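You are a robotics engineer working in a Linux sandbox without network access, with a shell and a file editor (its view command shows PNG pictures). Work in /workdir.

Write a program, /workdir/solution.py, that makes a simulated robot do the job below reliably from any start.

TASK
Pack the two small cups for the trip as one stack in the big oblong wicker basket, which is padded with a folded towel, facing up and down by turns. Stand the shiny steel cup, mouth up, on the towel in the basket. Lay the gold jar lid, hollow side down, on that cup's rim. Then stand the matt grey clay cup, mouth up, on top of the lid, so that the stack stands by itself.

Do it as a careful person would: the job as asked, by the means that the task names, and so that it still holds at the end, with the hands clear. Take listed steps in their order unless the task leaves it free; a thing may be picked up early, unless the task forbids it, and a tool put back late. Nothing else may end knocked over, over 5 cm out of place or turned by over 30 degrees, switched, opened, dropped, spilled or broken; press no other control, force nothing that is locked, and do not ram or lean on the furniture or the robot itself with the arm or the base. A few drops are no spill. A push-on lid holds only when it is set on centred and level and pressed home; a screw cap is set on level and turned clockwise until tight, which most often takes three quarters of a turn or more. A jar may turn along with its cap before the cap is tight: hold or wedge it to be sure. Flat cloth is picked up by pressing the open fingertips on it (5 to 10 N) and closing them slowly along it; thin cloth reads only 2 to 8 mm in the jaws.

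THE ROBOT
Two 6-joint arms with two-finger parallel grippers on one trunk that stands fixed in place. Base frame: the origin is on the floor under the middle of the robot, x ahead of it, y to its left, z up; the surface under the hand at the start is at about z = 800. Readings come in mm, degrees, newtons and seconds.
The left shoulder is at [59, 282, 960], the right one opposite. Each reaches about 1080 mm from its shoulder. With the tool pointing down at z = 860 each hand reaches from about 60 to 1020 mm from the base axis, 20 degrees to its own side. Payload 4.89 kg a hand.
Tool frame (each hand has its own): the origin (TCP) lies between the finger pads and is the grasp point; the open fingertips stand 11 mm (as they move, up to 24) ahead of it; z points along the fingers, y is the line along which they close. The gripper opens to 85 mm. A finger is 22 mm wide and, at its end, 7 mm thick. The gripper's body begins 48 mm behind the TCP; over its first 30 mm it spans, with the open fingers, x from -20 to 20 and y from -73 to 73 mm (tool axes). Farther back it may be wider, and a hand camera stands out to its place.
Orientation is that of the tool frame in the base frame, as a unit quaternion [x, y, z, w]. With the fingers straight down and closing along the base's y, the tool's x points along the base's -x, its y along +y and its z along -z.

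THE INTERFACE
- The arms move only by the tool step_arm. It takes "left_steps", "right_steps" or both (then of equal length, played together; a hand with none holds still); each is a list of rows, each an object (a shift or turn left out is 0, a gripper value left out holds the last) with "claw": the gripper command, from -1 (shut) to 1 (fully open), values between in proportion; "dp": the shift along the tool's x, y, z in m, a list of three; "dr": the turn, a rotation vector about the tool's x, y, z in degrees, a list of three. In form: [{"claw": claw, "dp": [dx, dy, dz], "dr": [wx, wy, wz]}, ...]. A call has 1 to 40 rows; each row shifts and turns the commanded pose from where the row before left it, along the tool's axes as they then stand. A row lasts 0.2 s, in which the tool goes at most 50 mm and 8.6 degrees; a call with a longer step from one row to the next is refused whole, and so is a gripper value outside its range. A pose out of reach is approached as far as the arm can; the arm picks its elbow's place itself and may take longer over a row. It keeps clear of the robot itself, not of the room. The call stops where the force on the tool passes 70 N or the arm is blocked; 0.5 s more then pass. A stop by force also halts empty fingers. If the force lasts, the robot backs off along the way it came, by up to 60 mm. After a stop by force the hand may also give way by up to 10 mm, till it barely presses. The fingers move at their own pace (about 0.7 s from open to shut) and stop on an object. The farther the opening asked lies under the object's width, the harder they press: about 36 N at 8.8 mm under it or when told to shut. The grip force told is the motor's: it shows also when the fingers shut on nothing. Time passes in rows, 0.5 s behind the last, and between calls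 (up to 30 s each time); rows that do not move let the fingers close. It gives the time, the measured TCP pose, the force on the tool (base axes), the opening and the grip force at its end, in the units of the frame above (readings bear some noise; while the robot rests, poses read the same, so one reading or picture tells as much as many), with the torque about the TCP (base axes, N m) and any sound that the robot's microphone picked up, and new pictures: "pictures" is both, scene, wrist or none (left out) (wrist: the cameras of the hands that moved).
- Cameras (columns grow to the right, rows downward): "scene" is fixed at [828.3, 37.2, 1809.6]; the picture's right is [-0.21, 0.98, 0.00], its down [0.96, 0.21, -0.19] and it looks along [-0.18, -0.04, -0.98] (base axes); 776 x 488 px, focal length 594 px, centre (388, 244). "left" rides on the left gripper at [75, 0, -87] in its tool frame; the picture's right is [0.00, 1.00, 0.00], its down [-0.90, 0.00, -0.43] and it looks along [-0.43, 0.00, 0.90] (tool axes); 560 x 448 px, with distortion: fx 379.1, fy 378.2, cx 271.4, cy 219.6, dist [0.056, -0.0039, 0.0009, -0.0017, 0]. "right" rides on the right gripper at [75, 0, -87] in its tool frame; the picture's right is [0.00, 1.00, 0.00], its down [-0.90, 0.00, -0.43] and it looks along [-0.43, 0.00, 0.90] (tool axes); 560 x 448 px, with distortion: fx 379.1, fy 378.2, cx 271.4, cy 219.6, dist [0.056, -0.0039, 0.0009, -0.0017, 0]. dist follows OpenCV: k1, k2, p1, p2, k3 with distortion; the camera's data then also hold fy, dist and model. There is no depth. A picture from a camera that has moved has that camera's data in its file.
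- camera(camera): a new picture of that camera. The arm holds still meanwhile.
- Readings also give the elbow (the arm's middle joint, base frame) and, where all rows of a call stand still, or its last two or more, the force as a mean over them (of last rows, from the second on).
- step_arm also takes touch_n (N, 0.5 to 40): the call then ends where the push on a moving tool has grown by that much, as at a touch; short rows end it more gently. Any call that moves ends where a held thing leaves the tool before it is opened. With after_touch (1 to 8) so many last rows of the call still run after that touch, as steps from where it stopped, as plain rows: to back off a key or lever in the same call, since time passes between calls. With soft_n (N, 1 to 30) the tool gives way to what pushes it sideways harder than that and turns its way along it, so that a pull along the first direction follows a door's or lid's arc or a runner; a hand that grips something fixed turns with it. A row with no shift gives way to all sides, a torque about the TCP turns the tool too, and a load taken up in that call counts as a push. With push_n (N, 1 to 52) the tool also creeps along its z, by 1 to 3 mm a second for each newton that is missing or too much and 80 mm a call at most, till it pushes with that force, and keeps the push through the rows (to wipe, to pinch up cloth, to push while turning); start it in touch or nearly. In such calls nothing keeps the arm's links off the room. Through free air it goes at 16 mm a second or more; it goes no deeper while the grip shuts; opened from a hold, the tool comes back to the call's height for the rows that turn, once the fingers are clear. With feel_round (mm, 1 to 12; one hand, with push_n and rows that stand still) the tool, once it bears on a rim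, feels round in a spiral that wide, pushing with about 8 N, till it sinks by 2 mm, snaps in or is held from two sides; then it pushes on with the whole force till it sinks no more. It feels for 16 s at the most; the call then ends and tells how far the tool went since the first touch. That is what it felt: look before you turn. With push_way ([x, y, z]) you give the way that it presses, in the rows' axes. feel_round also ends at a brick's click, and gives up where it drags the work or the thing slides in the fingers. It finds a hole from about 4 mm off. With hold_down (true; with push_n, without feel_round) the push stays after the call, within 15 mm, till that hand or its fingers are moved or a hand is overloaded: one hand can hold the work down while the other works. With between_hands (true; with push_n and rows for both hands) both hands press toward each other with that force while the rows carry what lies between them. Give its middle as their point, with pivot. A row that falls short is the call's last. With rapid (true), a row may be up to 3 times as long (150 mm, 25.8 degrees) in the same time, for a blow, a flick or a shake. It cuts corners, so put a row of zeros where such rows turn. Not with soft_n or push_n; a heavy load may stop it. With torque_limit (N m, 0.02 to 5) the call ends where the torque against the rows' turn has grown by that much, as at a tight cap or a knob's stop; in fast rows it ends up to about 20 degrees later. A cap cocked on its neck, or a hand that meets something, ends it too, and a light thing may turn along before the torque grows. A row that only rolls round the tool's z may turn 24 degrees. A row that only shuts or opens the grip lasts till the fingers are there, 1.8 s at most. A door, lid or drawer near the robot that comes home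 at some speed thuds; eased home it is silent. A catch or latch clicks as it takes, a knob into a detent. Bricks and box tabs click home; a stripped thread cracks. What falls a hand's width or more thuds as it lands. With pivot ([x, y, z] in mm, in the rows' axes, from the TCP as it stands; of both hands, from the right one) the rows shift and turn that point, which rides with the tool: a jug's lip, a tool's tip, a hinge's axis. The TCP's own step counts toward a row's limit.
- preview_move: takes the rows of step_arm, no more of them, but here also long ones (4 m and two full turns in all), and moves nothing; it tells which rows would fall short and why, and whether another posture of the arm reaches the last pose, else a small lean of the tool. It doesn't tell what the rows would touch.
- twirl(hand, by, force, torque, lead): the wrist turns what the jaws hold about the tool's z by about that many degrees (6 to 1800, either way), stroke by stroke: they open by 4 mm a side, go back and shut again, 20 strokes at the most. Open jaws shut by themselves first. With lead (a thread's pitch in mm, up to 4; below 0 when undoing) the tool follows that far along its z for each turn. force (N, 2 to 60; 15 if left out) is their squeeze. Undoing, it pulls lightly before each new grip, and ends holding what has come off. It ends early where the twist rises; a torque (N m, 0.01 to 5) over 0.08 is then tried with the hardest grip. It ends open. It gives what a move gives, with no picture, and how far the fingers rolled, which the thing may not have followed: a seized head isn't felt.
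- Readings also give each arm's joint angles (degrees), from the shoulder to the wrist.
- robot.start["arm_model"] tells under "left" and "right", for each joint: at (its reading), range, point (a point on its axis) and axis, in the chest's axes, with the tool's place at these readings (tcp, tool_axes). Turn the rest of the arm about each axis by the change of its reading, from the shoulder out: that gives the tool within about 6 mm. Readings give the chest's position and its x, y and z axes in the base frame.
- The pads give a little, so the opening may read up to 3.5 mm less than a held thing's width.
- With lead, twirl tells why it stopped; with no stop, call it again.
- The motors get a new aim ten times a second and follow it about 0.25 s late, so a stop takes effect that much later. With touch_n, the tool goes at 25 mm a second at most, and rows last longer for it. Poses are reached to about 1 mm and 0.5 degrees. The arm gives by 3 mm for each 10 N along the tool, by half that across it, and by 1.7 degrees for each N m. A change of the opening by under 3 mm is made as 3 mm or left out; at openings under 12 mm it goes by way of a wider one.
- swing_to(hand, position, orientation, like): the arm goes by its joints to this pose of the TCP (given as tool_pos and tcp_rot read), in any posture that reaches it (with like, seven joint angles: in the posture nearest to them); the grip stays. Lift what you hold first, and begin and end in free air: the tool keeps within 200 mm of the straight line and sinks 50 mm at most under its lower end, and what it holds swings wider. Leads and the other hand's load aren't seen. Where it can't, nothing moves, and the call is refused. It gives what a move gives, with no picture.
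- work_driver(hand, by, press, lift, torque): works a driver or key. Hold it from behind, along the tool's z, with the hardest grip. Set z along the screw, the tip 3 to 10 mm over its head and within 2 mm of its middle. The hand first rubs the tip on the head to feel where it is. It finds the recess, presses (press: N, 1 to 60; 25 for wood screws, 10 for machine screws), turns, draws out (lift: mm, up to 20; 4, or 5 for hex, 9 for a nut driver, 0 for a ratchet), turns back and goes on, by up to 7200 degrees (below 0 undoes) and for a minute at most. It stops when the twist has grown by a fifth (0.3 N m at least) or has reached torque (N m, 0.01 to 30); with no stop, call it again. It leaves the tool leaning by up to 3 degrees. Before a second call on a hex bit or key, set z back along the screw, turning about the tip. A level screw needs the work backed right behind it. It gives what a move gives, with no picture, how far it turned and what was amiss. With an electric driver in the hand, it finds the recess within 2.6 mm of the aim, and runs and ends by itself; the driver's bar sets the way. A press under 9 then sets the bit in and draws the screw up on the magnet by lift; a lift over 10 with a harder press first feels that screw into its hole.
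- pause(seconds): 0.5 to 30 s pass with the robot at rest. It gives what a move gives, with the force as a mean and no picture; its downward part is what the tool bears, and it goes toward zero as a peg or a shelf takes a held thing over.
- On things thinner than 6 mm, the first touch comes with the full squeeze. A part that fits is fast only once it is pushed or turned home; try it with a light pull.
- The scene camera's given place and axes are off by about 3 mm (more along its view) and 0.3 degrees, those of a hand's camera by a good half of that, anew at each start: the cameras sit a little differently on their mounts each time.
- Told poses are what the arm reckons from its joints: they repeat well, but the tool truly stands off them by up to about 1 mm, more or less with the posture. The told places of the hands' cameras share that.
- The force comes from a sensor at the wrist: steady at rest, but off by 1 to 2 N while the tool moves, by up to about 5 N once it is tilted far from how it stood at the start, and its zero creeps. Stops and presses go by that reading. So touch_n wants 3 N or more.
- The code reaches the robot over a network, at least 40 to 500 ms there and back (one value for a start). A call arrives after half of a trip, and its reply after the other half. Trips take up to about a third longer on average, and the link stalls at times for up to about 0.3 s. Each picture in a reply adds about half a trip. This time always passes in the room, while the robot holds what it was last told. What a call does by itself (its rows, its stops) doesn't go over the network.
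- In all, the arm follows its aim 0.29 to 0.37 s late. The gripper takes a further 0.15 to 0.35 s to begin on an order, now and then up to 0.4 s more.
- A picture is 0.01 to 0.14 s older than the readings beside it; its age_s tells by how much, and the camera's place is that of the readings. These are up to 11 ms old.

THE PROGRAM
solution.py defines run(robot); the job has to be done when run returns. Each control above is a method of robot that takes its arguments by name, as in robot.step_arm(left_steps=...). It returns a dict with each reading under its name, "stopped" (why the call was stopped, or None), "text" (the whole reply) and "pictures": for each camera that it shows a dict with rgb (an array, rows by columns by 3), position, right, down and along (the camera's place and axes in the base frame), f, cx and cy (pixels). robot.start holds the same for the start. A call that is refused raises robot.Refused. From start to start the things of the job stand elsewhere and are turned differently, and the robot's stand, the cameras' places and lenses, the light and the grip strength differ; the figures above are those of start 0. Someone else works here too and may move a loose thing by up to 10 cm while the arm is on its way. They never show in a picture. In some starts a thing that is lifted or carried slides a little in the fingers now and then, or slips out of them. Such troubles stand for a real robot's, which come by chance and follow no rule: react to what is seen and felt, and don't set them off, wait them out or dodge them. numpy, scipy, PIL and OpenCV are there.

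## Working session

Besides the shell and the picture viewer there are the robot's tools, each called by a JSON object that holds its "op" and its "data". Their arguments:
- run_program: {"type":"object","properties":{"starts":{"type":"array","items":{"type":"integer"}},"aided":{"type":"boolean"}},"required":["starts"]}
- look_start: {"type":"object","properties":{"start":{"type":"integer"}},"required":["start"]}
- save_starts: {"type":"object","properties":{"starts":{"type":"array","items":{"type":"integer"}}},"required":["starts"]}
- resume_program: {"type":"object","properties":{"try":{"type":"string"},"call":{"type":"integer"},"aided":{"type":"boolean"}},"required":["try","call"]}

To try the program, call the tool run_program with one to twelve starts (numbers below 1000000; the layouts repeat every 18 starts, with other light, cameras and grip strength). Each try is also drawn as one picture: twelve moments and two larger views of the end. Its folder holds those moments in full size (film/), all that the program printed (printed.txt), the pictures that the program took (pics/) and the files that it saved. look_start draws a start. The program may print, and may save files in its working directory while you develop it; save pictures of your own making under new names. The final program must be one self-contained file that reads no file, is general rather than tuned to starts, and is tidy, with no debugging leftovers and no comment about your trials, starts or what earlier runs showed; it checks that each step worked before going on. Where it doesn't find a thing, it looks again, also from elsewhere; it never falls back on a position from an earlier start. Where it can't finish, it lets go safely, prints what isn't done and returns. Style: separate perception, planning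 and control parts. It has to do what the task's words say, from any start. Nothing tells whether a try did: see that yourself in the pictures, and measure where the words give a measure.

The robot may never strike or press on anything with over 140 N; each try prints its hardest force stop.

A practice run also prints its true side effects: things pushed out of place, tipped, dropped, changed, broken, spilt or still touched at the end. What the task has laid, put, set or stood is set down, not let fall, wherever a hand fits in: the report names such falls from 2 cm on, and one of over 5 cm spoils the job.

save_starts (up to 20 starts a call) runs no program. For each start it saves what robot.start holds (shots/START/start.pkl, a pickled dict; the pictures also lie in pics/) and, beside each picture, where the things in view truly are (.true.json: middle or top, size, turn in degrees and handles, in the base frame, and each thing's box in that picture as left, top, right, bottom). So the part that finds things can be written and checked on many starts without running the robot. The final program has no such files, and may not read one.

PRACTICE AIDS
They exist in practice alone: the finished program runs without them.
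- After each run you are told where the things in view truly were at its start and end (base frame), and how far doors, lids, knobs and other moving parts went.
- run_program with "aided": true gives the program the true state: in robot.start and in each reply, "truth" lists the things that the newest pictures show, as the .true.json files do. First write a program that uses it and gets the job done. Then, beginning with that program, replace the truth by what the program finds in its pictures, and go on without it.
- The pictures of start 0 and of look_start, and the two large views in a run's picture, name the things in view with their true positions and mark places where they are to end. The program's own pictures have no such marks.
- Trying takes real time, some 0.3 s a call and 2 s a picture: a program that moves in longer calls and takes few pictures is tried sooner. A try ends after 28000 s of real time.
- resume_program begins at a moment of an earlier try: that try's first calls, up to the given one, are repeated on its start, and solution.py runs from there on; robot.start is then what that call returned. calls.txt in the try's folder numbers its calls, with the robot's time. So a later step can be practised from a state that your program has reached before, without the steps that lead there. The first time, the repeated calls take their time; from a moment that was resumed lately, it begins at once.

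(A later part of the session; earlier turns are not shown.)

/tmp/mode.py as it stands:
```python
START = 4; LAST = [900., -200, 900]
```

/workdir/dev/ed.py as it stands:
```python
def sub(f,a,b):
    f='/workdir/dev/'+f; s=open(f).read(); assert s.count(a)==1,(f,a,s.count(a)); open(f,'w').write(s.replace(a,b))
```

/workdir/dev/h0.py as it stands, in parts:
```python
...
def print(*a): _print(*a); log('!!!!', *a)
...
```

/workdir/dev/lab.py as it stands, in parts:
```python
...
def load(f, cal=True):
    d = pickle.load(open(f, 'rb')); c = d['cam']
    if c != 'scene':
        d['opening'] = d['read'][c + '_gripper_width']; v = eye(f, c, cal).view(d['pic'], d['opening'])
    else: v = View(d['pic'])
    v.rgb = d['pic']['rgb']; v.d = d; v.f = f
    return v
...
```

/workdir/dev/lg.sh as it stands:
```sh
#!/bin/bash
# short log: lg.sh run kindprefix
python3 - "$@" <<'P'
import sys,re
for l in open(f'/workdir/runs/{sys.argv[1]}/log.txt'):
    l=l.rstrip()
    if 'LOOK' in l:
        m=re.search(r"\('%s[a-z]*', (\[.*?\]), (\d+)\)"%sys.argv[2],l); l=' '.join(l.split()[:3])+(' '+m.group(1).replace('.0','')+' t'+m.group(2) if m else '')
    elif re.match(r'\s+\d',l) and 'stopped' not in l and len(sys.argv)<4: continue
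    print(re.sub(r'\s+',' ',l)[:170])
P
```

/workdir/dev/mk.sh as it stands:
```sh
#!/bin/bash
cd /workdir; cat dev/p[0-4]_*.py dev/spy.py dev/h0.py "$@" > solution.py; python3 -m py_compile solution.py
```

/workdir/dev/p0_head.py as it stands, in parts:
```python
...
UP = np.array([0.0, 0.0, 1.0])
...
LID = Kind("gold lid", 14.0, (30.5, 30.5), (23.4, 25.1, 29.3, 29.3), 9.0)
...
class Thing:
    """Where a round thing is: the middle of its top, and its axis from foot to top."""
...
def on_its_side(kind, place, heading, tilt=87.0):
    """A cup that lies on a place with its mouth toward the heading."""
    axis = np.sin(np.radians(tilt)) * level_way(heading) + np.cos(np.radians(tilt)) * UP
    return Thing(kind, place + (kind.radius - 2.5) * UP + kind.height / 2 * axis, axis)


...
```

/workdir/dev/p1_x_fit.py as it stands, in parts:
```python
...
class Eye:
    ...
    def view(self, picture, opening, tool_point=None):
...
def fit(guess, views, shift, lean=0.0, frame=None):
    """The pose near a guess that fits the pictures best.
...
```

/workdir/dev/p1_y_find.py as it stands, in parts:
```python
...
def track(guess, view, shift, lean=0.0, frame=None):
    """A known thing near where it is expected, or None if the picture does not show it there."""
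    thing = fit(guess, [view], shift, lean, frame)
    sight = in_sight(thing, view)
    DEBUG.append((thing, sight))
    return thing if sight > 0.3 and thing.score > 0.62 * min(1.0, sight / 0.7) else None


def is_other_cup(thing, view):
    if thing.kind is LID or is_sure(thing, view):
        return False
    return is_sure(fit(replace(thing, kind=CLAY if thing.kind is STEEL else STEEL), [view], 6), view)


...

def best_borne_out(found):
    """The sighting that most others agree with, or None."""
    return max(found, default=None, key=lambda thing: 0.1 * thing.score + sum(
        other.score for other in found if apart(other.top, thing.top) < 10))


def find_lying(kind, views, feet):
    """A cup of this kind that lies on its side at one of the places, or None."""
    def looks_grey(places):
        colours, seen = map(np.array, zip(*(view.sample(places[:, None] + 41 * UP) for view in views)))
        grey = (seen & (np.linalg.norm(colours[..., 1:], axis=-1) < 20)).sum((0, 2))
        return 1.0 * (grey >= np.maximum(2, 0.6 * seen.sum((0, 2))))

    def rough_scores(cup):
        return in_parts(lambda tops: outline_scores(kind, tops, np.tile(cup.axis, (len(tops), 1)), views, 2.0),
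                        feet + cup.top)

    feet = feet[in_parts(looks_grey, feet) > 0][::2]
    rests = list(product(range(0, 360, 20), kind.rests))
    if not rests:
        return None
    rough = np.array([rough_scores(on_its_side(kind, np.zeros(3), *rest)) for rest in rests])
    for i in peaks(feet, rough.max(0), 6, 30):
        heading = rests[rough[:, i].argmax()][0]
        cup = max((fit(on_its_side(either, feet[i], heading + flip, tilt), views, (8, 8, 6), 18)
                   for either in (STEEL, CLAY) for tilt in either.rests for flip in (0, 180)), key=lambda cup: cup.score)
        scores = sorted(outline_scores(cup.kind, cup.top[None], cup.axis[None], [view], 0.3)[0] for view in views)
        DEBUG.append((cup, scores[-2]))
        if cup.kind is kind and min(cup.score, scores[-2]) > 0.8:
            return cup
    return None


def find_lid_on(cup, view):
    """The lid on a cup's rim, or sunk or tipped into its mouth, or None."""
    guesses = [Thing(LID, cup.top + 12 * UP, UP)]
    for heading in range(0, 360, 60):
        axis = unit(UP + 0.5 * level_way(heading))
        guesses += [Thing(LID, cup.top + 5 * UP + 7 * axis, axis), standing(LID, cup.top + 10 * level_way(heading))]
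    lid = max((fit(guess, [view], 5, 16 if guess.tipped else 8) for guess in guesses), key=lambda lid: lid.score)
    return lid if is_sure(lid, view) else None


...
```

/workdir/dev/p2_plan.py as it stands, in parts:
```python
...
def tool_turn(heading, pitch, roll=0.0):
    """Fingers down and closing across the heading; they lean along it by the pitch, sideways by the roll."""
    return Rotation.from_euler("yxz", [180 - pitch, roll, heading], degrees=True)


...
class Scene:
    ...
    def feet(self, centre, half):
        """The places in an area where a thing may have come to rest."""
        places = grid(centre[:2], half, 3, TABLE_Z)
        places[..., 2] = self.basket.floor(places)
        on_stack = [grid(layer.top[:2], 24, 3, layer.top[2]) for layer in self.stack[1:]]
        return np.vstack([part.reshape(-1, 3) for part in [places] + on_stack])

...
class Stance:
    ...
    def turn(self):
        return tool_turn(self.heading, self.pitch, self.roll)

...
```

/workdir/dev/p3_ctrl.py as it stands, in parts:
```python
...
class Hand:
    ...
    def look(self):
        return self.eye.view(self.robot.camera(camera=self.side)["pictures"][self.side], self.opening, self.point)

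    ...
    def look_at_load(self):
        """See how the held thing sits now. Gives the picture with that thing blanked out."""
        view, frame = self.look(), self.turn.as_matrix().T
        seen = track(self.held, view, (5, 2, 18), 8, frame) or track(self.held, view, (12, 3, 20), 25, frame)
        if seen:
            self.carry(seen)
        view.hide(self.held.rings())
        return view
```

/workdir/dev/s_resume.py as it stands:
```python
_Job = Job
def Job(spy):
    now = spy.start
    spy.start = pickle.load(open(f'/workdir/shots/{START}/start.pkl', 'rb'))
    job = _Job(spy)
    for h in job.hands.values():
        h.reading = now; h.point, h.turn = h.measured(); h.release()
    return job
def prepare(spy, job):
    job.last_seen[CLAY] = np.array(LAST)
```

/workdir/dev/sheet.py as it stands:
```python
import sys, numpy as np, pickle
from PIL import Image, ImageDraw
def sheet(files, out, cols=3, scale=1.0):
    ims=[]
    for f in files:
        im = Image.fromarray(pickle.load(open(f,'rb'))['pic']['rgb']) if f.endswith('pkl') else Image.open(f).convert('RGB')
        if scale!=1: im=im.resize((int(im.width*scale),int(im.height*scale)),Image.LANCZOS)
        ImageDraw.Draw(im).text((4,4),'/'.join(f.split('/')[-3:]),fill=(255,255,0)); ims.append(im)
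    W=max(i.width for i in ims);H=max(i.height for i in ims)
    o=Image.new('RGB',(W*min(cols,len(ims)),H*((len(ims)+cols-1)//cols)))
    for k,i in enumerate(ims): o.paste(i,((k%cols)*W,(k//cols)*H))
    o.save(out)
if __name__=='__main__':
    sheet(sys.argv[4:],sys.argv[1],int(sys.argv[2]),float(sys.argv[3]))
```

{"op": "resume_program", "data": {"try": "019_start4", "call": 33, "aided": true}}

```text
start 4: the program ran to its end; ended at 519 s after 238 calls; force stops 0; side effects: none; picture: runs/020_start4/film.png
truly, at the start (base frame, mm): dosing cup middle [900.0, -100.0, 830.0], turned 0.0 degrees; folded tea towel middle [850.0, 180.0, 816.0], turned 0.0 degrees; lid middle [800.0, -80.0, 807.0], turned 0.0 degrees; unfired clay cup middle [900.0, -200.0, 828.0], turned 0.0 degrees; banding wheel head middle [607.0, 220.0, 885.0], turned to -0.0 degrees (shut 0.0, open 360.0); slip brush middle [503.0, 80.0, 804.0], turned 0.0 degrees; banding wheel middle [600.0, 220.0, 830.0], turned 90.0 degrees; white slip tin middle [700.0, 0.0, 809.0], turned 0.0 degrees; card reader middle [670.0, -233.0, 827.0], turned 90.0 degrees; stapler arm middle [520.0, -369.0, 841.0], turned to -0.0 degrees (shut 0.0, open 9.0); plain terracotta pot middle [550.0, 380.0, 846.0], turned 0.0 degrees; card reader five key middle [711.0, -233.0, 831.0], slid to -0.0 (shut 0.0, open 2.0); sheet of wrapping paper middle [590.0, -100.0, 800.0], its own corners [[713.0, -196.0, 800.0], [706.0, 4.0, 800.0], [467.0, -4.0, 801.0], [474.0, -204.0, 800.0]], 100% lying open; tape dispenser middle [620.0, -370.0, 836.0], turned 95.0 degrees; stapler middle [520.0, -370.0, 816.0], turned 90.0 degrees; card reader cancel key middle [743.0, -249.0, 825.0], slid to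 -0.0 (shut 0.0, open 2.0)
truly, at the end (base frame, mm): dosing cup middle [846.0, 182.0, 855.0], turned -32.0 degrees; folded tea towel middle [850.0, 180.0, 816.0], turned 0.0 degrees; lid middle [845.0, 192.0, 892.0], turned -57.0 degrees; unfired clay cup middle [844.0, 194.0, 926.0], turned -50.0 degrees; spare jar lid middle [520.0, 520.0, 872.0], turned -90.0 degrees; stapler arm middle [520.0, -369.0, 841.0], turned to -0.0 degrees (shut 0.0, open 9.0); plain terracotta pot middle [550.0, 380.0, 846.0], turned 0.0 degrees; spare jar middle [520.0, 520.0, 837.0], turned -90.0 degrees; stapler middle [520.0, -370.0, 816.0], turned 90.0 degrees; banding wheel head middle [607.0, 220.0, 885.0], turned to -0.0 degrees (shut 0.0, open 360.0); tape dispenser middle [620.0, -370.0, 836.0], turned 95.0 degrees; seed bead jar middle [540.0, 620.0, 837.0], turned -90.0 degrees; cone of red wool middle [740.0, 420.0, 865.0], turned 0.0 degrees; banding wheel middle [600.0, 220.0, 830.0], turned 90.0 degrees; card reader middle [670.0, -233.0, 827.0], turned 90.0 degrees; yarn core middle [720.0, 540.0, 842.0], turned 0.0 degrees
truly, parts that move: banding wheel head turns from 0 (shut) to 360 (open) degrees: -0 at the start, -0 to -0 on the way, -0 at the end; stapler arm turns from 0 (shut) to 9 (open) degrees: -0 at the start, -0 to -0 on the way, -0 at the end; card reader five key slides from 0 (shut) to 2 (open) mm: -0 at the start, -0 to -0 on the way, -0 at the end; card reader cancel key slides from 0 (shut) to 2 (open) mm: -0 at the start, -0 to -0 on the way, -0 at the end; card reader enter key slides from 0 (shut) to 2 (open) mm: -0 at the start, -0 to -0 on the way, -0 at the end; calculator 8 key slides from 0 (shut) to 3 (open) mm: -0 at the start,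 -0 to -0 on the way, -0 at the end; calculator 9 key slides from 0 (shut) to 3 (open) mm: -0 at the start, -0 to -0 on the way, -0 at the end; calculator 7 key slides from 0 (shut) to 3 (open) mm: -0 at the start, -0 to -0 on the way, -0 at the end
Setback: the lid has shifted too far in the fingers
Setback: the lid has shifted too far in the fingers
Setback: the lid has shifted too far in the fingers
done
```

```bash
cd /workdir && dev/lg.sh 020_start4 lid | awk '/PLAN <gold/{f=1} f' | head -64
```

```text
 D PLAN <gold [797.4 -80.2 812.7] t0@-149 s1.22> left take h55 p0 r0 c28 put h-7 p0 c0 <gold [846.5 192.6 898. ] t0@0 s1.00> True
LOOK 16 pick [800, -80, 807] t0
 D <gold [800.4 -79.6 812.9] t0@106 s1.24> 1.00
LOOK 17 pick [800, -80, 807] t0
 D <gold [800. -79.9 813.1] t0@108 s1.31> 1.00
LOOK 18 pick [800, -80, 807] t0
 D <gold [800.1 -79. 813. ] t0@176 s1.24> 1.00
LOOK 19 look-at-load [847, 192, 991] t0
 D <gold [852. 191.1 984. ] t8@108 s0.41> 0.69
 D <gold [858.9 193.6 985.8] t9@-167 s0.83> 0.61
!!!! Setback: the lid has shifted too far in the fingers
LOOK 20 look-at-load [650, -110, 988] t1
 D <gold [ 657.5 -112.1 986.1] t5@163 s0.83> 0.53
LOOK 21 look-at-load [643, -109, 862] t5
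 D <gold [ 645.3 -109.1 865. ] t4@9 s1.07> 0.39
 181.9 l 24 [646.7, -108.2, 821.4] 59.2 18.2 [-0.2, -0.2, 1.3] stopped in row 20 (left hand): the force on the tool changed
LOOK 22 look-at-load [648, -109, 838] t5
 D <gold [ 650. -109.5 842.5] t5@-13 s1.14> 0.42
LOOK 23 put-down [648, -110, 807] t0
 D <gold [ 649.1 -108.8 812.8] t0@57 s1.16> 1.00
LOOK 24 check-stack [648, -110, 807] t0
 D <steel [845.9 182.7 884. ] t1@75 s1.03> 1.00
 D PLAN <gold [ 649.1 -108.8 812.8] t0@57 s1.16> left take h-32 p0 r0 c0 put h-7 p0 c0 <gold [845.9 192.1 898. ] t0@0 s1.00> True
LOOK 25 pick [648, -110, 807] t0
 D <gold [ 649.8 -108.2 811.9] t0@39 s1.10> 1.00
LOOK 26 pick [648, -110, 807] t0
 D <gold [ 649.6 -108.8 812. ] t0@77 s1.17> 1.00
LOOK 27 pick [648, -110, 807] t0
 D <gold [ 649.9 -108.5 812. ] t0@67 s1.23> 1.00
LOOK 28 look-at-load [844, 191, 963] t0
 D <gold [846. 192. 967.] t0@-43 s1.02> 0.72
 D <steel [846.6 183.1 883.7] t1@75 s1.11> 0.61
LOOK 29 look-at-load [846, 190, 925] t0
 D <gold [847.7 192.5 929.6] t0@-38 s1.06> 0.69
!!!! Setback: the lid has shifted too far in the fingers
LOOK 30 look-at-load [648, -111, 964] t0
 D <gold [ 649.7 -109.9 969. ] t0@-95 s1.15> 0.72
LOOK 31 look-at-load [648, -111, 836] t0
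 D <gold [ 650.1 -110.1 842.1] t0@-76 s1.20> 0.72
 233.6 l 24 [649.2, -110.8, 819.4] 60.5 19.0 [-0.6, -0.8, 1.4] stopped in row 19 (left hand): the force on the tool changed
LOOK 32 look-at-load [648, -111, 812] t0
 D <gold [ 649. -110.6 817.6] t1@-15 s1.22> 0.69
LOOK 33 put-down [648, -111, 807] t0
 D <gold [ 649. -111.2 812.1] t0@-103 s1.11> 1.00
LOOK 34 check-stack [648, -111, 807] t0
 D <steel [844.7 182.3 884.2] t1@75 s1.01> 1.00
 D PLAN <gold [ 649. -111.2 812.1] t0@-103 s1.11> left take h-32 p0 r0 c0 put h-7 p0 c0 <gold [844.7 191.7 898.2] t0@0 s1.00> True
LOOK 35 pick [648, -111, 807] t0
 D <gold [ 648.5 -111.8 811.7] t0@-105 s1.10> 1.00
LOOK 36 pick [648, -111, 807] t0
 D <gold [ 649.2 -110.8 811.6] t0@-97 s1.16> 1.00
LOOK 37 pick [648, -111, 807] t0
 D <gold [ 649.8 -110.7 812. ] t0@-107 s1.23> 1.00
LOOK 38 look-at-load [844, 191, 997] t8
 D <gold [849.3 190.9 984. ] t8@175 s0.37> 0.69
 D <gold [856.4 191.9 986. ] t13@152 s0.73> 0.56
!!!! Setback: the lid has shifted too far in the fingers
LOOK 39 look-at-load [648, -110, 992] t8
 D <gold [ 659.9 -114. 983.2] t12@120 s0.67> 0.53
LOOK 40 look-at-load [637, -105, 859] t0
 D <gold [ 644.6 -107. 857.9] t6@129 s0.84> 0.58
LOOK 41 look-at-load [643, -108, 859] t6
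 D <gold [ 645.7 -108.6 863.4] t5@-55 s1.13> 0.50
 286.6 l 23 [649.1, -111.0, 821.7] 59.2 18.9 [-0.7, 0.3, 0.6] stopped in row 18 (left hand): the force on the tool changed
```

```bash
cd /workdir && dev/lg.sh 020_start4 lid all | awk '/LOOK 18/{f=1} /LOOK 20/{f=0} /LOOK 27/{f=1} /LOOK 30/{f=0} /LOOK 37/{f=1} /LOOK 39/{f=0} f' | grep -v " D "; dev/lg.sh 020_start4 lid | awk '/LOOK 42/{f=1} f' | grep -v " D " | head -14; python3 dev/sheet.py /tmp/a.png 4 0.6 runs/020_start4/0{18,19,20,21,22,28,29,38}*.pkl
```

```text
LOOK 18 pick [800, -80, 807] t0
 156.0 l 1 [800.5, -80.6, 822.5] 60.9 22.4 [-0.1, 0.0, 1.1]
 157.0 l 1 [800.5, -80.6, 822.5] 60.9 22.8 [-0.5, -0.3, 0.8]
 158.2 l 2 [800.5, -80.7, 834.6] 60.9 23.1 [0.1, -0.8, -0.3]
 160.3 l 6 [778.9, -69.4, 975.3] 60.9 10.8 [-0.1, -0.2, -0.7]
 163.7 l 13 [846.8, 192.9, 974.8] 59.2 18.0 [-0.5, -0.5, 0.3]
LOOK 19 look-at-load [847, 192, 991] t0
!!!! Setback: the lid has shifted too far in the fingers
 165.5 l 2 [846.9, 192.6, 986.5] 59.2 17.6 [-0.6, 0.0, -0.8]
 169.3 l 15 [650.3, -109.4, 971.1] 59.2 18.4 [-0.1, 0.2, -0.2]
LOOK 27 pick [648, -110, 807] t0
 204.3 l 1 [649.3, -109.7, 821.3] 60.5 19.5 [0.3, -0.4, 0.7]
 205.4 l 1 [649.3, -109.8, 821.3] 60.5 19.4 [0.3, -0.5, 0.9]
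 206.6 l 2 [649.3, -109.7, 833.5] 60.5 19.8 [-0.7, -0.3, -0.8]
 208.7 l 6 [648.6, -109.5, 976.3] 60.5 19.8 [-0.5, -0.3, -1.0]
 212.5 l 15 [845.2, 191.4, 976.7] 60.5 19.2 [-1.0, -0.4, 0.1]
LOOK 28 look-at-load [844, 191, 963] t0
 215.6 l 5 [847.1, 191.3, 932.7] 60.5 19.1 [-0.3, -0.4, 0.0]
LOOK 29 look-at-load [846, 190, 925] t0
!!!! Setback: the lid has shifted too far in the fingers
 217.2 l 2 [847.3, 191.2, 944.8] 60.5 18.7 [0.1, -0.8, -0.2]
 218.4 l 2 [846.5, 191.2, 971.9] 60.5 18.3 [0.0, -1.3, 0.5]
 222.4 l 15 [648.7, -111.1, 971.2] 60.5 19.6 [-0.7, -0.7, 0.0]
LOOK 37 pick [648, -111, 807] t0
 258.2 l 1 [648.9, -111.2, 821.6] 60.5 19.7 [-0.3, 0.3, 0.6]
 259.2 l 1 [648.9, -111.2, 821.6] 60.5 20.1 [-0.1, -0.1, 0.9]
 260.4 l 2 [649.0, -111.2, 832.9] 60.5 19.8 [0.4, -0.3, -0.9]
 263.1 l 6 [649.0, -111.2, 975.1] 58.8 18.0 [-0.7, -0.4, -0.7]
 266.9 l 15 [845.5, 191.3, 976.5] 58.8 18.6 [-0.2, -0.3, -0.2]
LOOK 38 look-at-load [844, 191, 997] t8
!!!! Setback: the lid has shifted too far in the fingers
 268.6 l 2 [845.1, 191.0, 988.5] 58.8 18.3 [-0.5, -0.2, -0.8]
 272.4 l 15 [649.9, -110.2, 970.9] 58.8 18.9 [-0.2, 0.5, -0.3]
LOOK 42 look-at-load [648, -112, 837] t6
LOOK 43 put-down [646, -114, 807] t0
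LOOK 44 check-stack [646, -114, 807] t0
LOOK 45 pick [646, -114, 807] t0
LOOK 46 pick [646, -114, 807] t0
LOOK 47 pick [646, -114, 807] t0
LOOK 48 look-at-load [843, 191, 961] t0
LOOK 49 look-at-load [847, 192, 919] t0
 327.2 l 24 [846.2, 192.7, 904.5] 60.5 18.8 [-0.1, -0.3, -0.7] stopped in row 22 (left hand): the force on the tool changed
LOOK 50 look-at-load [845, 192, 892] t1
LOOK 51 stack-up [845, 192, 892] t0
LOOK 52 seek [845, 192, 892] t0
LOOK 53 seek [845, 192, 892] t0
LOOK 54 seek [845, 192, 892] t0
```

View /tmp/a.png

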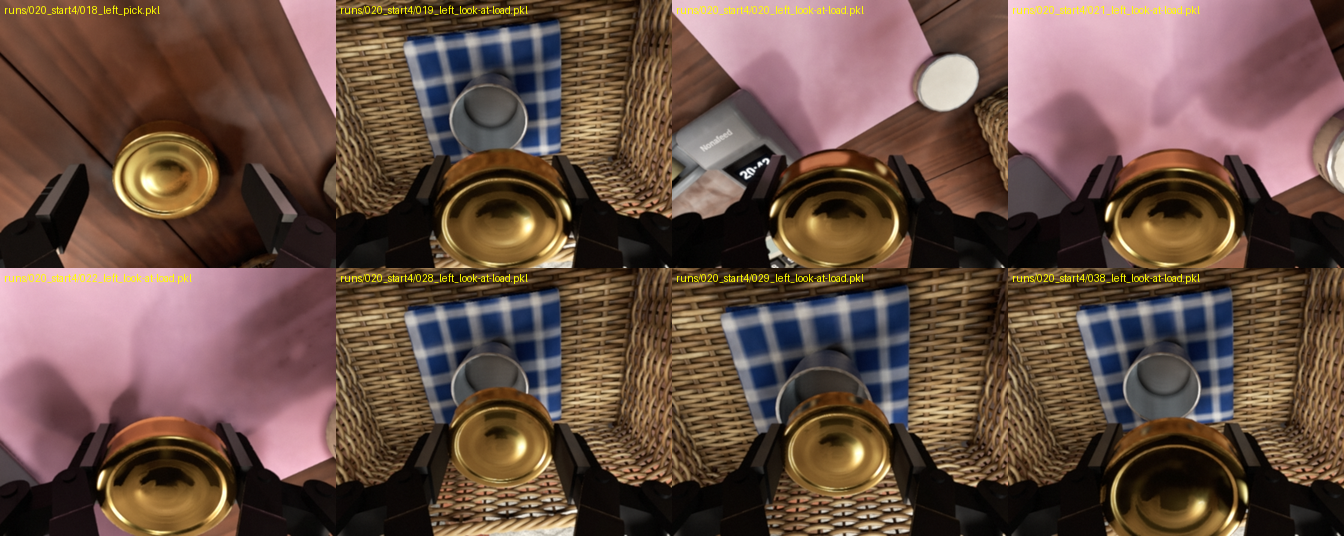

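```bash
cd /workdir && python3 - <<'E'
exec(open('/workdir/dev/ed.py').read())
sub('p3_ctrl.py','''        view, frame = self.look(), self.turn.as_matrix().T
        seen = track(self.held, view, (5, 2, 18), 8, frame) or track(self.held, view, (12, 3, 20), 25, frame)
''','''        view = self.look()
        seen = track_held(self.held, view)
''')
sub('p1_y_find.py','''def is_other_cup''','''def track_held(guess, view):
    """A held thing, which may have slid or swung between the fingers, or None."""
    frame = view.tool_turn.as_matrix().T
    found = [track(guess, view, (5, 2, 18), 8, frame)]
    if found[0] is None or found[0].score < 0.95:
        found += [track(replace(guess, top=guess.top + slide * frame[2]), view, (12, 3, 16), 25, frame)
                  for slide in (0, -26)]
    return best_of(found)


def is_other_cup''')
sub('p1_y_find.py','''def best_borne_out(found):''','''def best_of(found):
    return max(filter(None, found), key=lambda thing: thing.score, default=None)


def best_borne_out(found):''')
sub('p1_y_find.py','''        cup = max((fit(on_its_side(either, feet[i], heading + flip, tilt), views, (8, 8, 6), 18)
                   for either in (STEEL, CLAY) for tilt in either.rests for flip in (0, 180)), key=lambda cup: cup.score)
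''','''        cup = best_of(fit(on_its_side(either, feet[i], heading + flip, tilt), views, (8, 8, 6), 18)
                      for either in (STEEL, CLAY) for tilt in either.rests for flip in (0, 180))
''')
sub('p1_y_find.py','''lid = max((fit(guess, [view], 5, 16 if guess.tipped else 8) for guess in guesses), key=lambda lid: lid.score)''','''lid = best_of(fit(guess, [view], 5, 16 if guess.tipped else 8) for guess in guesses)''')
E
cat > /tmp/t.py <<'E'
exec(open('/workdir/dev/lab.py').read())
for n in (19,20,21,22,28,29,38,39,40,41):
    v=load(glob.glob(f'/workdir/runs/020_start4/0{n}_*')[0]); tr=v.d['truth']['lid']
    g=Thing(LID,v.tool_point+v.tool_turn.apply([0,0,9.8]),UP); r=track_held(g,v)
    print(n,tr['centre'],tr['tilt'],r and (np.round(r.middle,1),round(r.tilt),round(r.score,2)))
E
python3 /tmp/t.py; echo "START = 9; LAST = [950., -250, 900]" > /tmp/mode.py; dev/mk.sh dev/s_resume.py /tmp/mode.py
```

```text
19 [847.0, 192.0, 991.0] 0 (array([849.6, 192.5, 988.1]), 1, 1.01)
20 [650.0, -110.0, 988.0] 1 (array([ 651.9, -110.1,  985.7]), 1, 1.07)
21 [643.0, -109.0, 862.0] 5 (array([ 644.3, -108.8,  860.1]), 5, 1.06)
22 [648.0, -109.0, 838.0] 5 (array([ 650.5, -109.4,  835.2]), 4, 1.08)
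28 [844.0, 191.0, 963.0] 0 (array([845. , 191.5, 961.4]), 1, 1.02)
29 [846.0, 190.0, 925.0] 0 (array([846.9, 191.2, 923.8]), 0, 1.07)
38 [844.0, 191.0, 997.0] 8 (array([847.8, 188.8, 988. ]), 9, 0.75)
39 [648.0, -110.0, 992.0] 8 (array([ 651.7, -114. ,  983.4]), 10, 0.75)
40 [637.0, -105.0, 859.0] 0 (array([ 639.6, -104.6,  856.3]), 1, 1.21)
41 [643.0, -108.0, 859.0] 6 (array([ 645.8, -109. ,  856.2]), 6, 1.09)
```

{"op": "resume_program", "data": {"try": "019_start9", "call": 33, "aided": true}}

```text
start 9: the program ran to its end; ended at 611 s after 241 calls; force stops 0; side effects: raw cup broken; raw cup was dropped, not set down; picture: runs/021_start9/film.png
truly, at the start (base frame, mm): dosing cup middle [950.0, -150.0, 830.0], turned 0.0 degrees; folded tea towel middle [900.0, 130.0, 816.0], turned 0.0 degrees; lid middle [850.0, -130.0, 807.0], turned 0.0 degrees; unfired clay cup middle [950.0, -250.0, 828.0], turned 0.0 degrees; banding wheel head middle [657.0, 170.0, 885.0], turned to -0.0 degrees (shut 0.0, open 360.0); card reader middle [720.0, -283.0, 827.0], turned 90.0 degrees; card reader five key middle [761.0, -283.0, 831.0], slid to -0.0 (shut 0.0, open 2.0); card reader cancel key middle [793.0, -299.0, 825.0], slid to -0.0 (shut 0.0, open 2.0); card reader enter key middle [793.0, -266.0, 825.0], slid to -0.0 (shut 0.0, open 2.0); tape dispenser middle [670.0, -420.0, 836.0], turned 95.0 degrees; stapler arm middle [570.0, -419.0, 841.0], turned to -0.0 degrees (shut 0.0, open 9.0); stapler middle [570.0, -420.0, 816.0], turned 90.0 degrees; slip brush middle [553.0, 30.0, 804.0], turned 0.0 degrees; banding wheel middle [650.0, 170.0, 830.0], turned 90.0 degrees; calculator clear key middle [880.0, -323.0, 824.0],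 slid to -0.0 (shut 0.0, open 3.0); calculator 9 key middle [880.0, -354.0, 824.0], slid to -0.0 (shut 0.0, open 3.0)
truly, at the end (base frame, mm): dosing cup middle [898.0, 134.0, 855.0], turned -10.0 degrees; folded tea towel middle [900.0, 130.0, 816.0], turned 0.0 degrees; lid middle [899.0, 144.0, 892.0], turned -23.0 degrees; unfired clay cup middle [277335.0, 3664.0, -59981.0], turned 176.0 degrees; stapler arm middle [570.0, -419.0, 841.0], turned to -0.0 degrees (shut 0.0, open 9.0); plain terracotta pot middle [600.0, 330.0, 846.0], turned 0.0 degrees; stapler middle [570.0, -420.0, 816.0], turned 90.0 degrees; tape dispenser middle [670.0, -420.0, 836.0], turned 95.0 degrees; banding wheel head middle [657.0, 170.0, 885.0], turned to -0.0 degrees (shut 0.0, open 360.0); card reader middle [720.0, -283.0, 827.0], turned 90.0 degrees; cone of red wool middle [790.0, 370.0, 865.0], turned 0.0 degrees; banding wheel middle [650.0, 170.0, 830.0], turned 90.0 degrees; card reader five key middle [761.0, -283.0, 831.0], slid to -0.0 (shut 0.0, open 2.0); sheet of wrapping paper middle [640.0, -150.0, 800.0], its own corners [[763.0, -246.0, 800.0], [756.0, -46.0, 800.0], [517.0, -54.0, 801.0], [524.0, -254.0, 800.0]], 100% lying open; card reader cancel key middle [793.0, -299.0, 825.0], slid to -0.0 (shut 0.0, open 2.0)
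truly, parts that move: banding wheel head turns from 0 (shut) to 360 (open) degrees: -0 at the start, -0 to -0 on the way, -0 at the end; card reader five key slides from 0 (shut) to 2 (open) mm: -0 at the start, -0 to -0 on the way, -0 at the end; card reader cancel key slides from 0 (shut) to 2 (open) mm: -0 at the start, -0 to -0 on the way, -0 at the end; card reader enter key slides from 0 (shut) to 2 (open) mm: -0 at the start, -0 to -0 on the way, -0 at the end; stapler arm turns from 0 (shut) to 9 (open) degrees: -0 at the start, -0 to -0 on the way, -0 at the end; calculator clear key slides from 0 (shut) to 3 (open) mm: -0 at the start, -0 to -0 on the way, -0 at the end; calculator 9 key slides from 0 (shut) to 3 (open) mm: -0 at the start, -0 to -0 on the way, -0 at the end; calculator 8 key slides from 0 (shut) to 3 (open) mm: -0 at the start, -0 to -0 on the way, -0 at the end
Setback: the steel cup is no longer where it was seen
Setback: the steel cup slipped from the left hand
Setback: the lid has shifted too far in the fingers
Setback: the clay cup slipped from the right hand
Setback: the clay cup is no longer where it was seen
the clay cup is not to be found; not in place: clay cup
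```

```bash
cd /workdir; dev/lg.sh 021_start9 unf all | awk '/PLAN <clay/{f=1} f' | head -62 | cut -c1-140
```

```text
 D PLAN <clay [1061.3 -222.5 831.4] t88@-34 s1.27> right take h-34 p20 r16 c59 put h130 p20 c30 <clay [ 662.3 -129. 832.9] t87@130 s1.00> Fa
 373.9 r 7 [1014.7, -212.4, 990.6] 85.1 0.1 [0.0, 0.5, -0.9]
 375.7 r 5 [1014.3, -213.5, 900.5] 85.1 0.1 [0.1, -0.3, -0.4]
LOOK 52 pick [1038, -206, 831] t87
 D <clay [1060.3 -221. 831.9] t88@-34 s1.15> 1.00
 378.0 r 6 [1026.1, -211.1, 873.2] 85.1 0.1 [-0.2, -0.2, -0.6]
LOOK 53 pick [1038, -206, 831] t87
 D <clay [1059.1 -220.7 834.8] t87@-35 s1.06> 1.00
 380.8 r 8 [1042.1, -209.8, 839.1] 85.1 0.1 [0.1, 0.1, -0.3]
LOOK 54 pick [1038, -206, 831] t87
 D <clay [1060.3 -220.6 832.8] t88@-34 s1.12> 0.89
 382.1 r 1 [1043.1, -210.2, 838.2] 85.1 0.1 [0.1, -0.1, 0.2]
 383.9 r 1 [1043.1, -210.2, 838.4] 64.2 17.7 [0.1, 0.0, -0.1]
 384.9 r 1 [1043.1, -210.2, 838.4] 64.2 17.7 [-0.6, -0.3, 0.2]
 386.1 r 2 [1043.5, -210.2, 849.4] 64.2 17.8 [0.1, -0.8, -1.9]
 387.8 r 8 [1019.5, -210.8, 963.2] 60.4 0.1 [-0.7, 0.6, -0.5] stopped in row 6 (right hand): the held thing left the tool; HEARD
!!!! Setback: the clay cup slipped from the right hand
 389.3 r 1 [1019.4, -210.9, 963.5] 85.1 0.1 [-0.5, 0.1, -1.1]
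 390.3 r 1 [1019.4, -210.9, 963.5] 85.1 0.0 [-0.3, 0.1, -0.9]
 394.1 r 2 [1015.2, -211.4, 989.5] 85.1 0.0 [-0.3, -0.1, -0.1]
 396.8 r 9 [827.9, -222.2, 1045.7] 85.1 0.1 [0.0, 0.5, 0.1]
LOOK 55 seek [277335, 3664, -59981] t47
 400.7 r 13 [941.9, -349.4, 999.8] 85.1 0.1 [-0.2, 1.1, -0.3]
LOOK 56 seek [277335, 3664, -59981] t47
 404.2 r 12 [863.1, -219.3, 1000.3] 85.1 0.0 [0.3, 0.0, -0.2]
LOOK 57 seek [277335, 3664, -59981] t47
 407.6 r 12 [860.8, -91.1, 999.2] 85.1 0.1 [-1.2, -0.6, -0.3]
LOOK 58 seek [277335, 3664, -59981] t47
 D <steel [ 856.6 -348.9 837.9] t73@1 s0.65> 0.47
 D <clay [ 915.5 -332. 835.1] t70@-0 s0.62> 0.75
 D <clay [ 859.6 -160.4 843.5] t68@-0 s0.49> 0.39
 D <steel [ 990.4 -377.5 830.2] t72@-0 s0.68> 0.30
 D <clay [ 926. -359.3 831.2] t75@-89 s0.52> 0.56
 D <steel [ 989.4 -332. 832.9] t72@1 s0.64> 0.47
 439.6 r 12 [599.9, -330.5, 1130.4] 85.1 0.0 [0.0, 0.7, -0.8]
LOOK 59 look-over-table [277335, 3664, -59981] t47
 442.0 r 6 [802.2, -327.3, 1129.9] 85.1 0.0 [-0.4, 0.0, -1.3]
LOOK 60 look-over-table [277335, 3664, -59981] t47
 445.2 r 6 [747.8, -117.9, 1129.6] 85.1 0.0 [-0.2, -0.4, -0.3]
LOOK 61 look-over-table [277335, 3664, -59981] t47
 448.0 r 4 [600.9, -90.7, 1129.6] 85.1 0.0 [0.1, 0.2, -0.3]
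LOOK 62 look-over-table [277335, 3664, -59981] t47
 451.1 r 9 [481.1, -400.2, 1130.4] 85.1 0.1 [-0.4, -0.5, -0.7]
 452.6 l 4 [599.7, 328.8, 1130.1] 85.1 0.1 [-1.4, 1.0, -0.3]
LOOK 63 look-over-table [277335, 3664, -59981] t47
 454.9 l 6 [800.5, 325.0, 1129.6] 85.1 0.1 [-1.2, -0.4, 0.3]
LOOK 64 look-over-table [277335, 3664, -59981] t47
 458.0 l 6 [747.1, 116.9, 1130.0] 85.1 0.1 [-1.1, 1.1, -0.2]
LOOK 65 look-over-table [277335, 3664, -59981] t47
 460.9 l 4 [599.9, 88.4, 1129.2] 85.1 0.0 [-0.7, 0.3, 0.2]
LOOK 66 look-over-table [277335, 3664, -59981] t47
 D <clay [ 793. -290.4 841.5] t66@1 s0.74> 0.65
 D <clay [ 806. -334.2 834.2] t103@-179 s0.76> 0.78
 D <clay [ 638.3 -289.3 828.4] t85@177 s0.73> 0.69
 D <steel [ 757.3 -282.9 828.2] t104@0 s0.70> 0.72
 D <steel [968.2 419.9 836.5] t70@0 s0.65> 0.67
 D <clay [ 890.7 -430. 840.2] t68@-94 s0.80> 0.87
 D PLAN <clay [ 890.7 -430. 840.2] t68@-94 s0.80> right take h86 p25 r0 c43 put h-19 p-43 c48 <clay [ 670. -160. 855.] t0@0 s1.00> False
 493.7 l 9 [480.0, 398.3, 1129.9] 85.1 0.1 [0.4, 0.9, 0.7]
 497.5 r 15 [890.7, -440.7, 991.4] 85.1 0.0 [0.9, 1.3, 0.3]
 499.3 r 5 [891.0, -441.0, 902.4] 85.1 0.0 [0.8, 1.0, -0.6]
LOOK 67 pick [277335, 3664, -59981] t47
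```

```bash
cd /workdir; ls; ls dev; wc -l dev/p*.py; cat dev/p0_head.py dev/p1_view.py
```

```text
__pycache__
dev
pics
runs
shots
solution.py
start0
tmp
base.py
e1.py
e2.py
e3.py
e4.py
e5.py
e6.py
e7.py
e8.py
ed.py
h0.py
lab.py
lg.sh
lysets.py
mk.sh
p0_head.py
p1_view.py
p1_x_fit.py
p1_y_find.py
p1_z_ground.py
p2_plan.py
p3_ctrl.py
p4_job.py
s_lay.py
s_laydata.py
s_resume.py
s_right.py
sheet.py
spy.py
  185 dev/p0_head.py
   68 dev/p1_view.py
  108 dev/p1_x_fit.py
  199 dev/p1_y_find.py
   26 dev/p1_z_ground.py
  285 dev/p2_plan.py
  138 dev/p3_ctrl.py
  263 dev/p4_job.py
 1272 total
"""Stack a steel cup, a jar lid and a clay cup on the towel in the wicker basket.

Lengths are in mm and angles in degrees, in the robot's base frame.
"""
from contextlib import suppress
from dataclasses import dataclass, replace
from itertools import combinations, product

import cv2
import numpy as np
from scipy.optimize import least_squares
from scipy.spatial import cKDTree
from scipy.spatial.transform import Rotation

UP = np.array([0.0, 0.0, 1.0])
HANDS = ("left", "right")


@dataclass(frozen=True)
class Kind:
    """A round thing of the job."""
    name: str
    height: float
    wall: tuple         # its radii at even steps from foot to top
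    edges: tuple        # radii of the circles that show on its top
    overlap: float      # how far the fingertips reach down past its top
    rests: tuple = ()   # tilts at which it can lie on its side

    @property
    def radius(self):
        return self.wall[-1]


STEEL = Kind("steel cup", 60.0, (30.4, 31.6, 32.8, 34.0), (31.7, 33.8), 27.0, (87,))
LID = Kind("gold lid", 14.0, (30.5, 30.5), (23.4, 25.1, 29.3, 29.3), 9.0)
CLAY = Kind("clay cup", 55.0, (21.5, 32.0, 33.0, 34.0), (29.8, 33.9), 22.0, (87, 68))
LAYERS = (STEEL, LID, CLAY)

TABLE_Z = 800.0
TABLE_AREA = (700, 0), (450, 650)       # middle and half size of the area that is searched
TOWEL_RISE = 25.0                       # the towel's top over the table
BASKET_HALF = np.array([180.0, 125.0])  # half length and half width at the rim
BASKET_HEIGHT = 130.0
BASKET_FLOOR = 7.0
TOWEL_HALF = 80.0
OPEN = 85.0                             # the gripper's widest opening


class Setback(Exception):
    """A step did not work out; the job goes on from a fresh look."""


class Stuck(Exception):
    """The job cannot be finished."""


def unit(v):
    return np.asarray(v, float) / np.linalg.norm(v, axis=-1, keepdims=True)


def level_way(degrees):
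    return np.array([np.cos(np.radians(degrees)), np.sin(np.radians(degrees)), 0.0 * degrees])


def bearing(way):
    return float(np.degrees(np.arctan2(way[1], way[0])))


def wrapped(degrees):
    return (degrees + 180) % 360 - 180


def at_height(point, z):
    return np.array([point[0], point[1], z], float)


def apart(a, b):
    """Distance between two points as seen from above."""
    return float(np.hypot(a[0] - b[0], a[1] - b[1]))


def tip_lead(opening):
    """How far the fingertips stand ahead of the TCP."""
    return float(np.interp(opening, [0, 40, 60, 72, 85], [24, 22, 19, 15.6, 11]))


@dataclass
class Thing:
    """Where a round thing is: the middle of its top, and its axis from foot to top."""
    kind: Kind
    top: np.ndarray
    axis: np.ndarray
    score: float = 1.0

    @property
    def foot(self):
        return self.top - self.kind.height * self.axis

    @property
    def middle(self):
        return self.top - self.kind.height / 2 * self.axis

    @property
    def tilt(self):
        return float(np.degrees(np.arccos(np.clip(self.axis[2], -1, 1))))

    @property
    def lowest(self):
        return float(self.rings()[:, 2].min())

    @property
    def lying(self):
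        return self.kind is not LID and self.tilt > 50

    @property
    def tipped(self):
        return self.kind is LID and self.tilt > 7

    def moved(self, turn, shift):
        return replace(self, top=turn.apply(self.top) + shift, axis=turn.apply(self.axis))

    def rings(self):
        """Points on its wall."""
        middles = np.linspace(self.foot, self.top, len(self.kind.wall))
        return np.vstack([circles(middle[None], self.axis[None], [radius], 36)[0][0]
                          for middle, radius in zip(middles, self.kind.wall)])


def standing(kind, foot):
    return Thing(kind, foot + kind.height * UP, UP)


def on_its_side(kind, place, heading, tilt=87.0):
    """A cup that lies on a place with its mouth toward the heading."""
    axis = np.sin(np.radians(tilt)) * level_way(heading) + np.cos(np.radians(tilt)) * UP
    return Thing(kind, place + (kind.radius - 2.5) * UP + kind.height / 2 * axis, axis)


def across(axis):
    """Two unit vectors at right angles to the axis and to each other."""
    a = unit(np.cross(np.where(np.abs(axis[..., 1:2]) < 0.9, [0.0, 1.0, 0.0], [1.0, 0.0, 0.0]), axis))
    return a, np.cross(axis, a)


def circles(tops, axes, radii, count):
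    """Points and tangents on circles of these radii, for many poses at once."""
    a, b = (v[:, None] for v in across(axes))
    turn = np.linspace(0, 2 * np.pi, count, endpoint=False)[:, None]
    spokes, tangents = np.cos(turn) * a + np.sin(turn) * b, np.cos(turn) * b - np.sin(turn) * a
    return (np.concatenate([tops[:, None] + radius * spokes for radius in radii], 1),
            np.concatenate([tangents] * len(radii), 1))


@dataclass
class Basket:
    centre: np.ndarray
    yaw: float
    towel: np.ndarray   # middle of the towel's top

    def local(self, points):
        d = np.asarray(points, float)[..., :2] - self.centre[:2]
        return np.stack([d @ level_way(self.yaw)[:2], d @ level_way(self.yaw + 90)[:2]], -1)

    def outside(self, points):
        """How far points lie outside the rim, seen from above; negative within it."""
        over = np.abs(self.local(points)) - BASKET_HALF
        return np.linalg.norm(np.maximum(over, 0), axis=-1) + np.minimum(over.max(-1), 0)

    def floor(self, points):
        """The height of the towel, the basket's floor or the table at these points."""
        on_towel = np.abs(self.local(points + at_height(self.centre[:2] - self.towel[:2], 0))).max(-1) < TOWEL_HALF
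        return np.where(on_towel, self.towel[2], TABLE_Z + BASKET_FLOOR * (self.outside(points) < -20))

    def walls(self):
        """Points on the rim and on the walls, which slope inward toward the floor."""
        side = np.linspace(-1, 1, 40)
        outline = np.vstack([np.c_[side, np.full(40, s)] for s in (-1, 1)]
                            + [np.c_[np.full(40, s), side] for s in (-1, 1)])
        axes = np.array([level_way(self.yaw), level_way(self.yaw + 90)])
        rings = [(BASKET_HEIGHT, 0.0), (BASKET_HEIGHT, 14.0)]
        rings += [(z, 7 + 0.17 * (BASKET_HEIGHT - z)) for z in np.arange(10, BASKET_HEIGHT, 10)]
        return np.vstack([at_height(self.centre, TABLE_Z + z) + (outline * (BASKET_HALF - inset)) @ axes
                          for z, inset in rings])


# ====================================================================== perception

class View:
    """A picture and its camera."""

    def __init__(self, picture):
        rgb = np.asarray(picture["rgb"], np.float32) / 255
        self.lab = cv2.GaussianBlur(cv2.cvtColor(rgb, cv2.COLOR_RGB2Lab), (0, 0), 0.7)
        self.position = np.array(picture["position"], float)
        self.axes = np.array([picture[key] for key in ("right", "down", "along")], float)
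        self.focal = np.array([picture["f"], picture.get("fy", picture["f"])], float)
        self.centre = np.array([picture["cx"], picture["cy"]], float)
        self.dist = np.array(picture.get("dist", np.zeros(5)), float)
        self.clear = np.zeros(rgb.shape[:2], np.uint8)
        self.clear[2:-2, 2:-2] = 1
        self.tool_point = self.tool_turn = None
        self._edges = {}

    def hide(self, points):
        """Leave out of sight what lies within the outline of these points."""
        hull = cv2.convexHull(np.round(self.project(points)).astype(np.int32))
        cv2.fillConvexPoly(self.clear, hull, 0)

    def project(self, points):
        local = (np.asarray(points, float) - self.position) @ self.axes.T
        depth = np.maximum(local[..., 2], 1.0)
        x, y = np.clip(local[..., 0] / depth, -2, 2), np.clip(local[..., 1] / depth, -2, 2)
        k1, k2, p1, p2, k3 = self.dist
        r2 = np.minimum(x * x + y * y, 1.5)
        gain = 1 + r2 * (k1 + r2 * (k2 + r2 * k3))
        return np.stack([x * gain + 2 * p1 * x * y + p2 * (r2 + 2 * x * x),
                         y * gain + 2 * p2 * x * y + p1 * (r2 + 2 * y * y)], -1) * self.focal + self.centre

    def sample(self, points, image=None):
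        """The colours at a grid of points, and which of the points are in sight."""
        pixels = self.project(points).astype(np.float32)
        colours = cv2.remap(self.lab if image is None else image, pixels, None, cv2.INTER_LINEAR,
                            borderMode=cv2.BORDER_REPLICATE)
        return colours, cv2.remap(self.clear, pixels, None, cv2.INTER_NEAREST) > 0

    def edges(self, blur):
        """Edge strength, relative to the surroundings, as a vector at twice the edge normal's angle."""
        if 0 not in self._edges:
            gy, gx = np.gradient(self.lab, axis=(0, 1))
            size = np.sqrt((gx * gx + gy * gy).sum(-1))
            scale = (size + 1e-3) * (cv2.GaussianBlur(size, (0, 0), 3) + 0.6)
            self._edges[0] = np.dstack([(gx * gx - gy * gy).sum(-1), 2 * (gx * gy).sum(-1)]) / scale[..., None]
        if blur not in self._edges:
            self._edges[blur] = cv2.GaussianBlur(self._edges[0], (0, 0), blur)
        return self._edges[blur]

    def edge_match(self, points, tangents, slack):
        """How well edges run along the tangents, within about `slack` mm of the points."""
        way = self.project(points + 0.5 * tangents) - self.project(points)
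        pixels = slack * self.focal[0] / np.linalg.norm(points[0, 0] - self.position)
        found, seen = self.sample(points, self.edges(min(6, round(2 * pixels) / 2)))
        dx, dy = way[..., 0], way[..., 1]
        return (found[..., 0] * (dy * dy - dx * dx) - found[..., 1] * 2 * dx * dy) / (dx * dx + dy * dy + 1e-9), seen


def finger_outlines(opening):
    """Corner points of the two fingers and their links, in the tool frame."""
    half, lead = opening / 2, tip_lead(opening)
    pad = [(x, half + y, lead + z) for x, y, z in product((-11.5, 11.5), (-0.3, 8), (0.5, -38))]
    link = [(x, half + y, lead + z) for x in (-14, 14) for y, z in ((6, -8), (16, -14), (30, -38), (5, -62), (34, -62))]
    return [np.array(part) * [1, side, 1] for part in (pad, link) for side in (-1, 1)]
```

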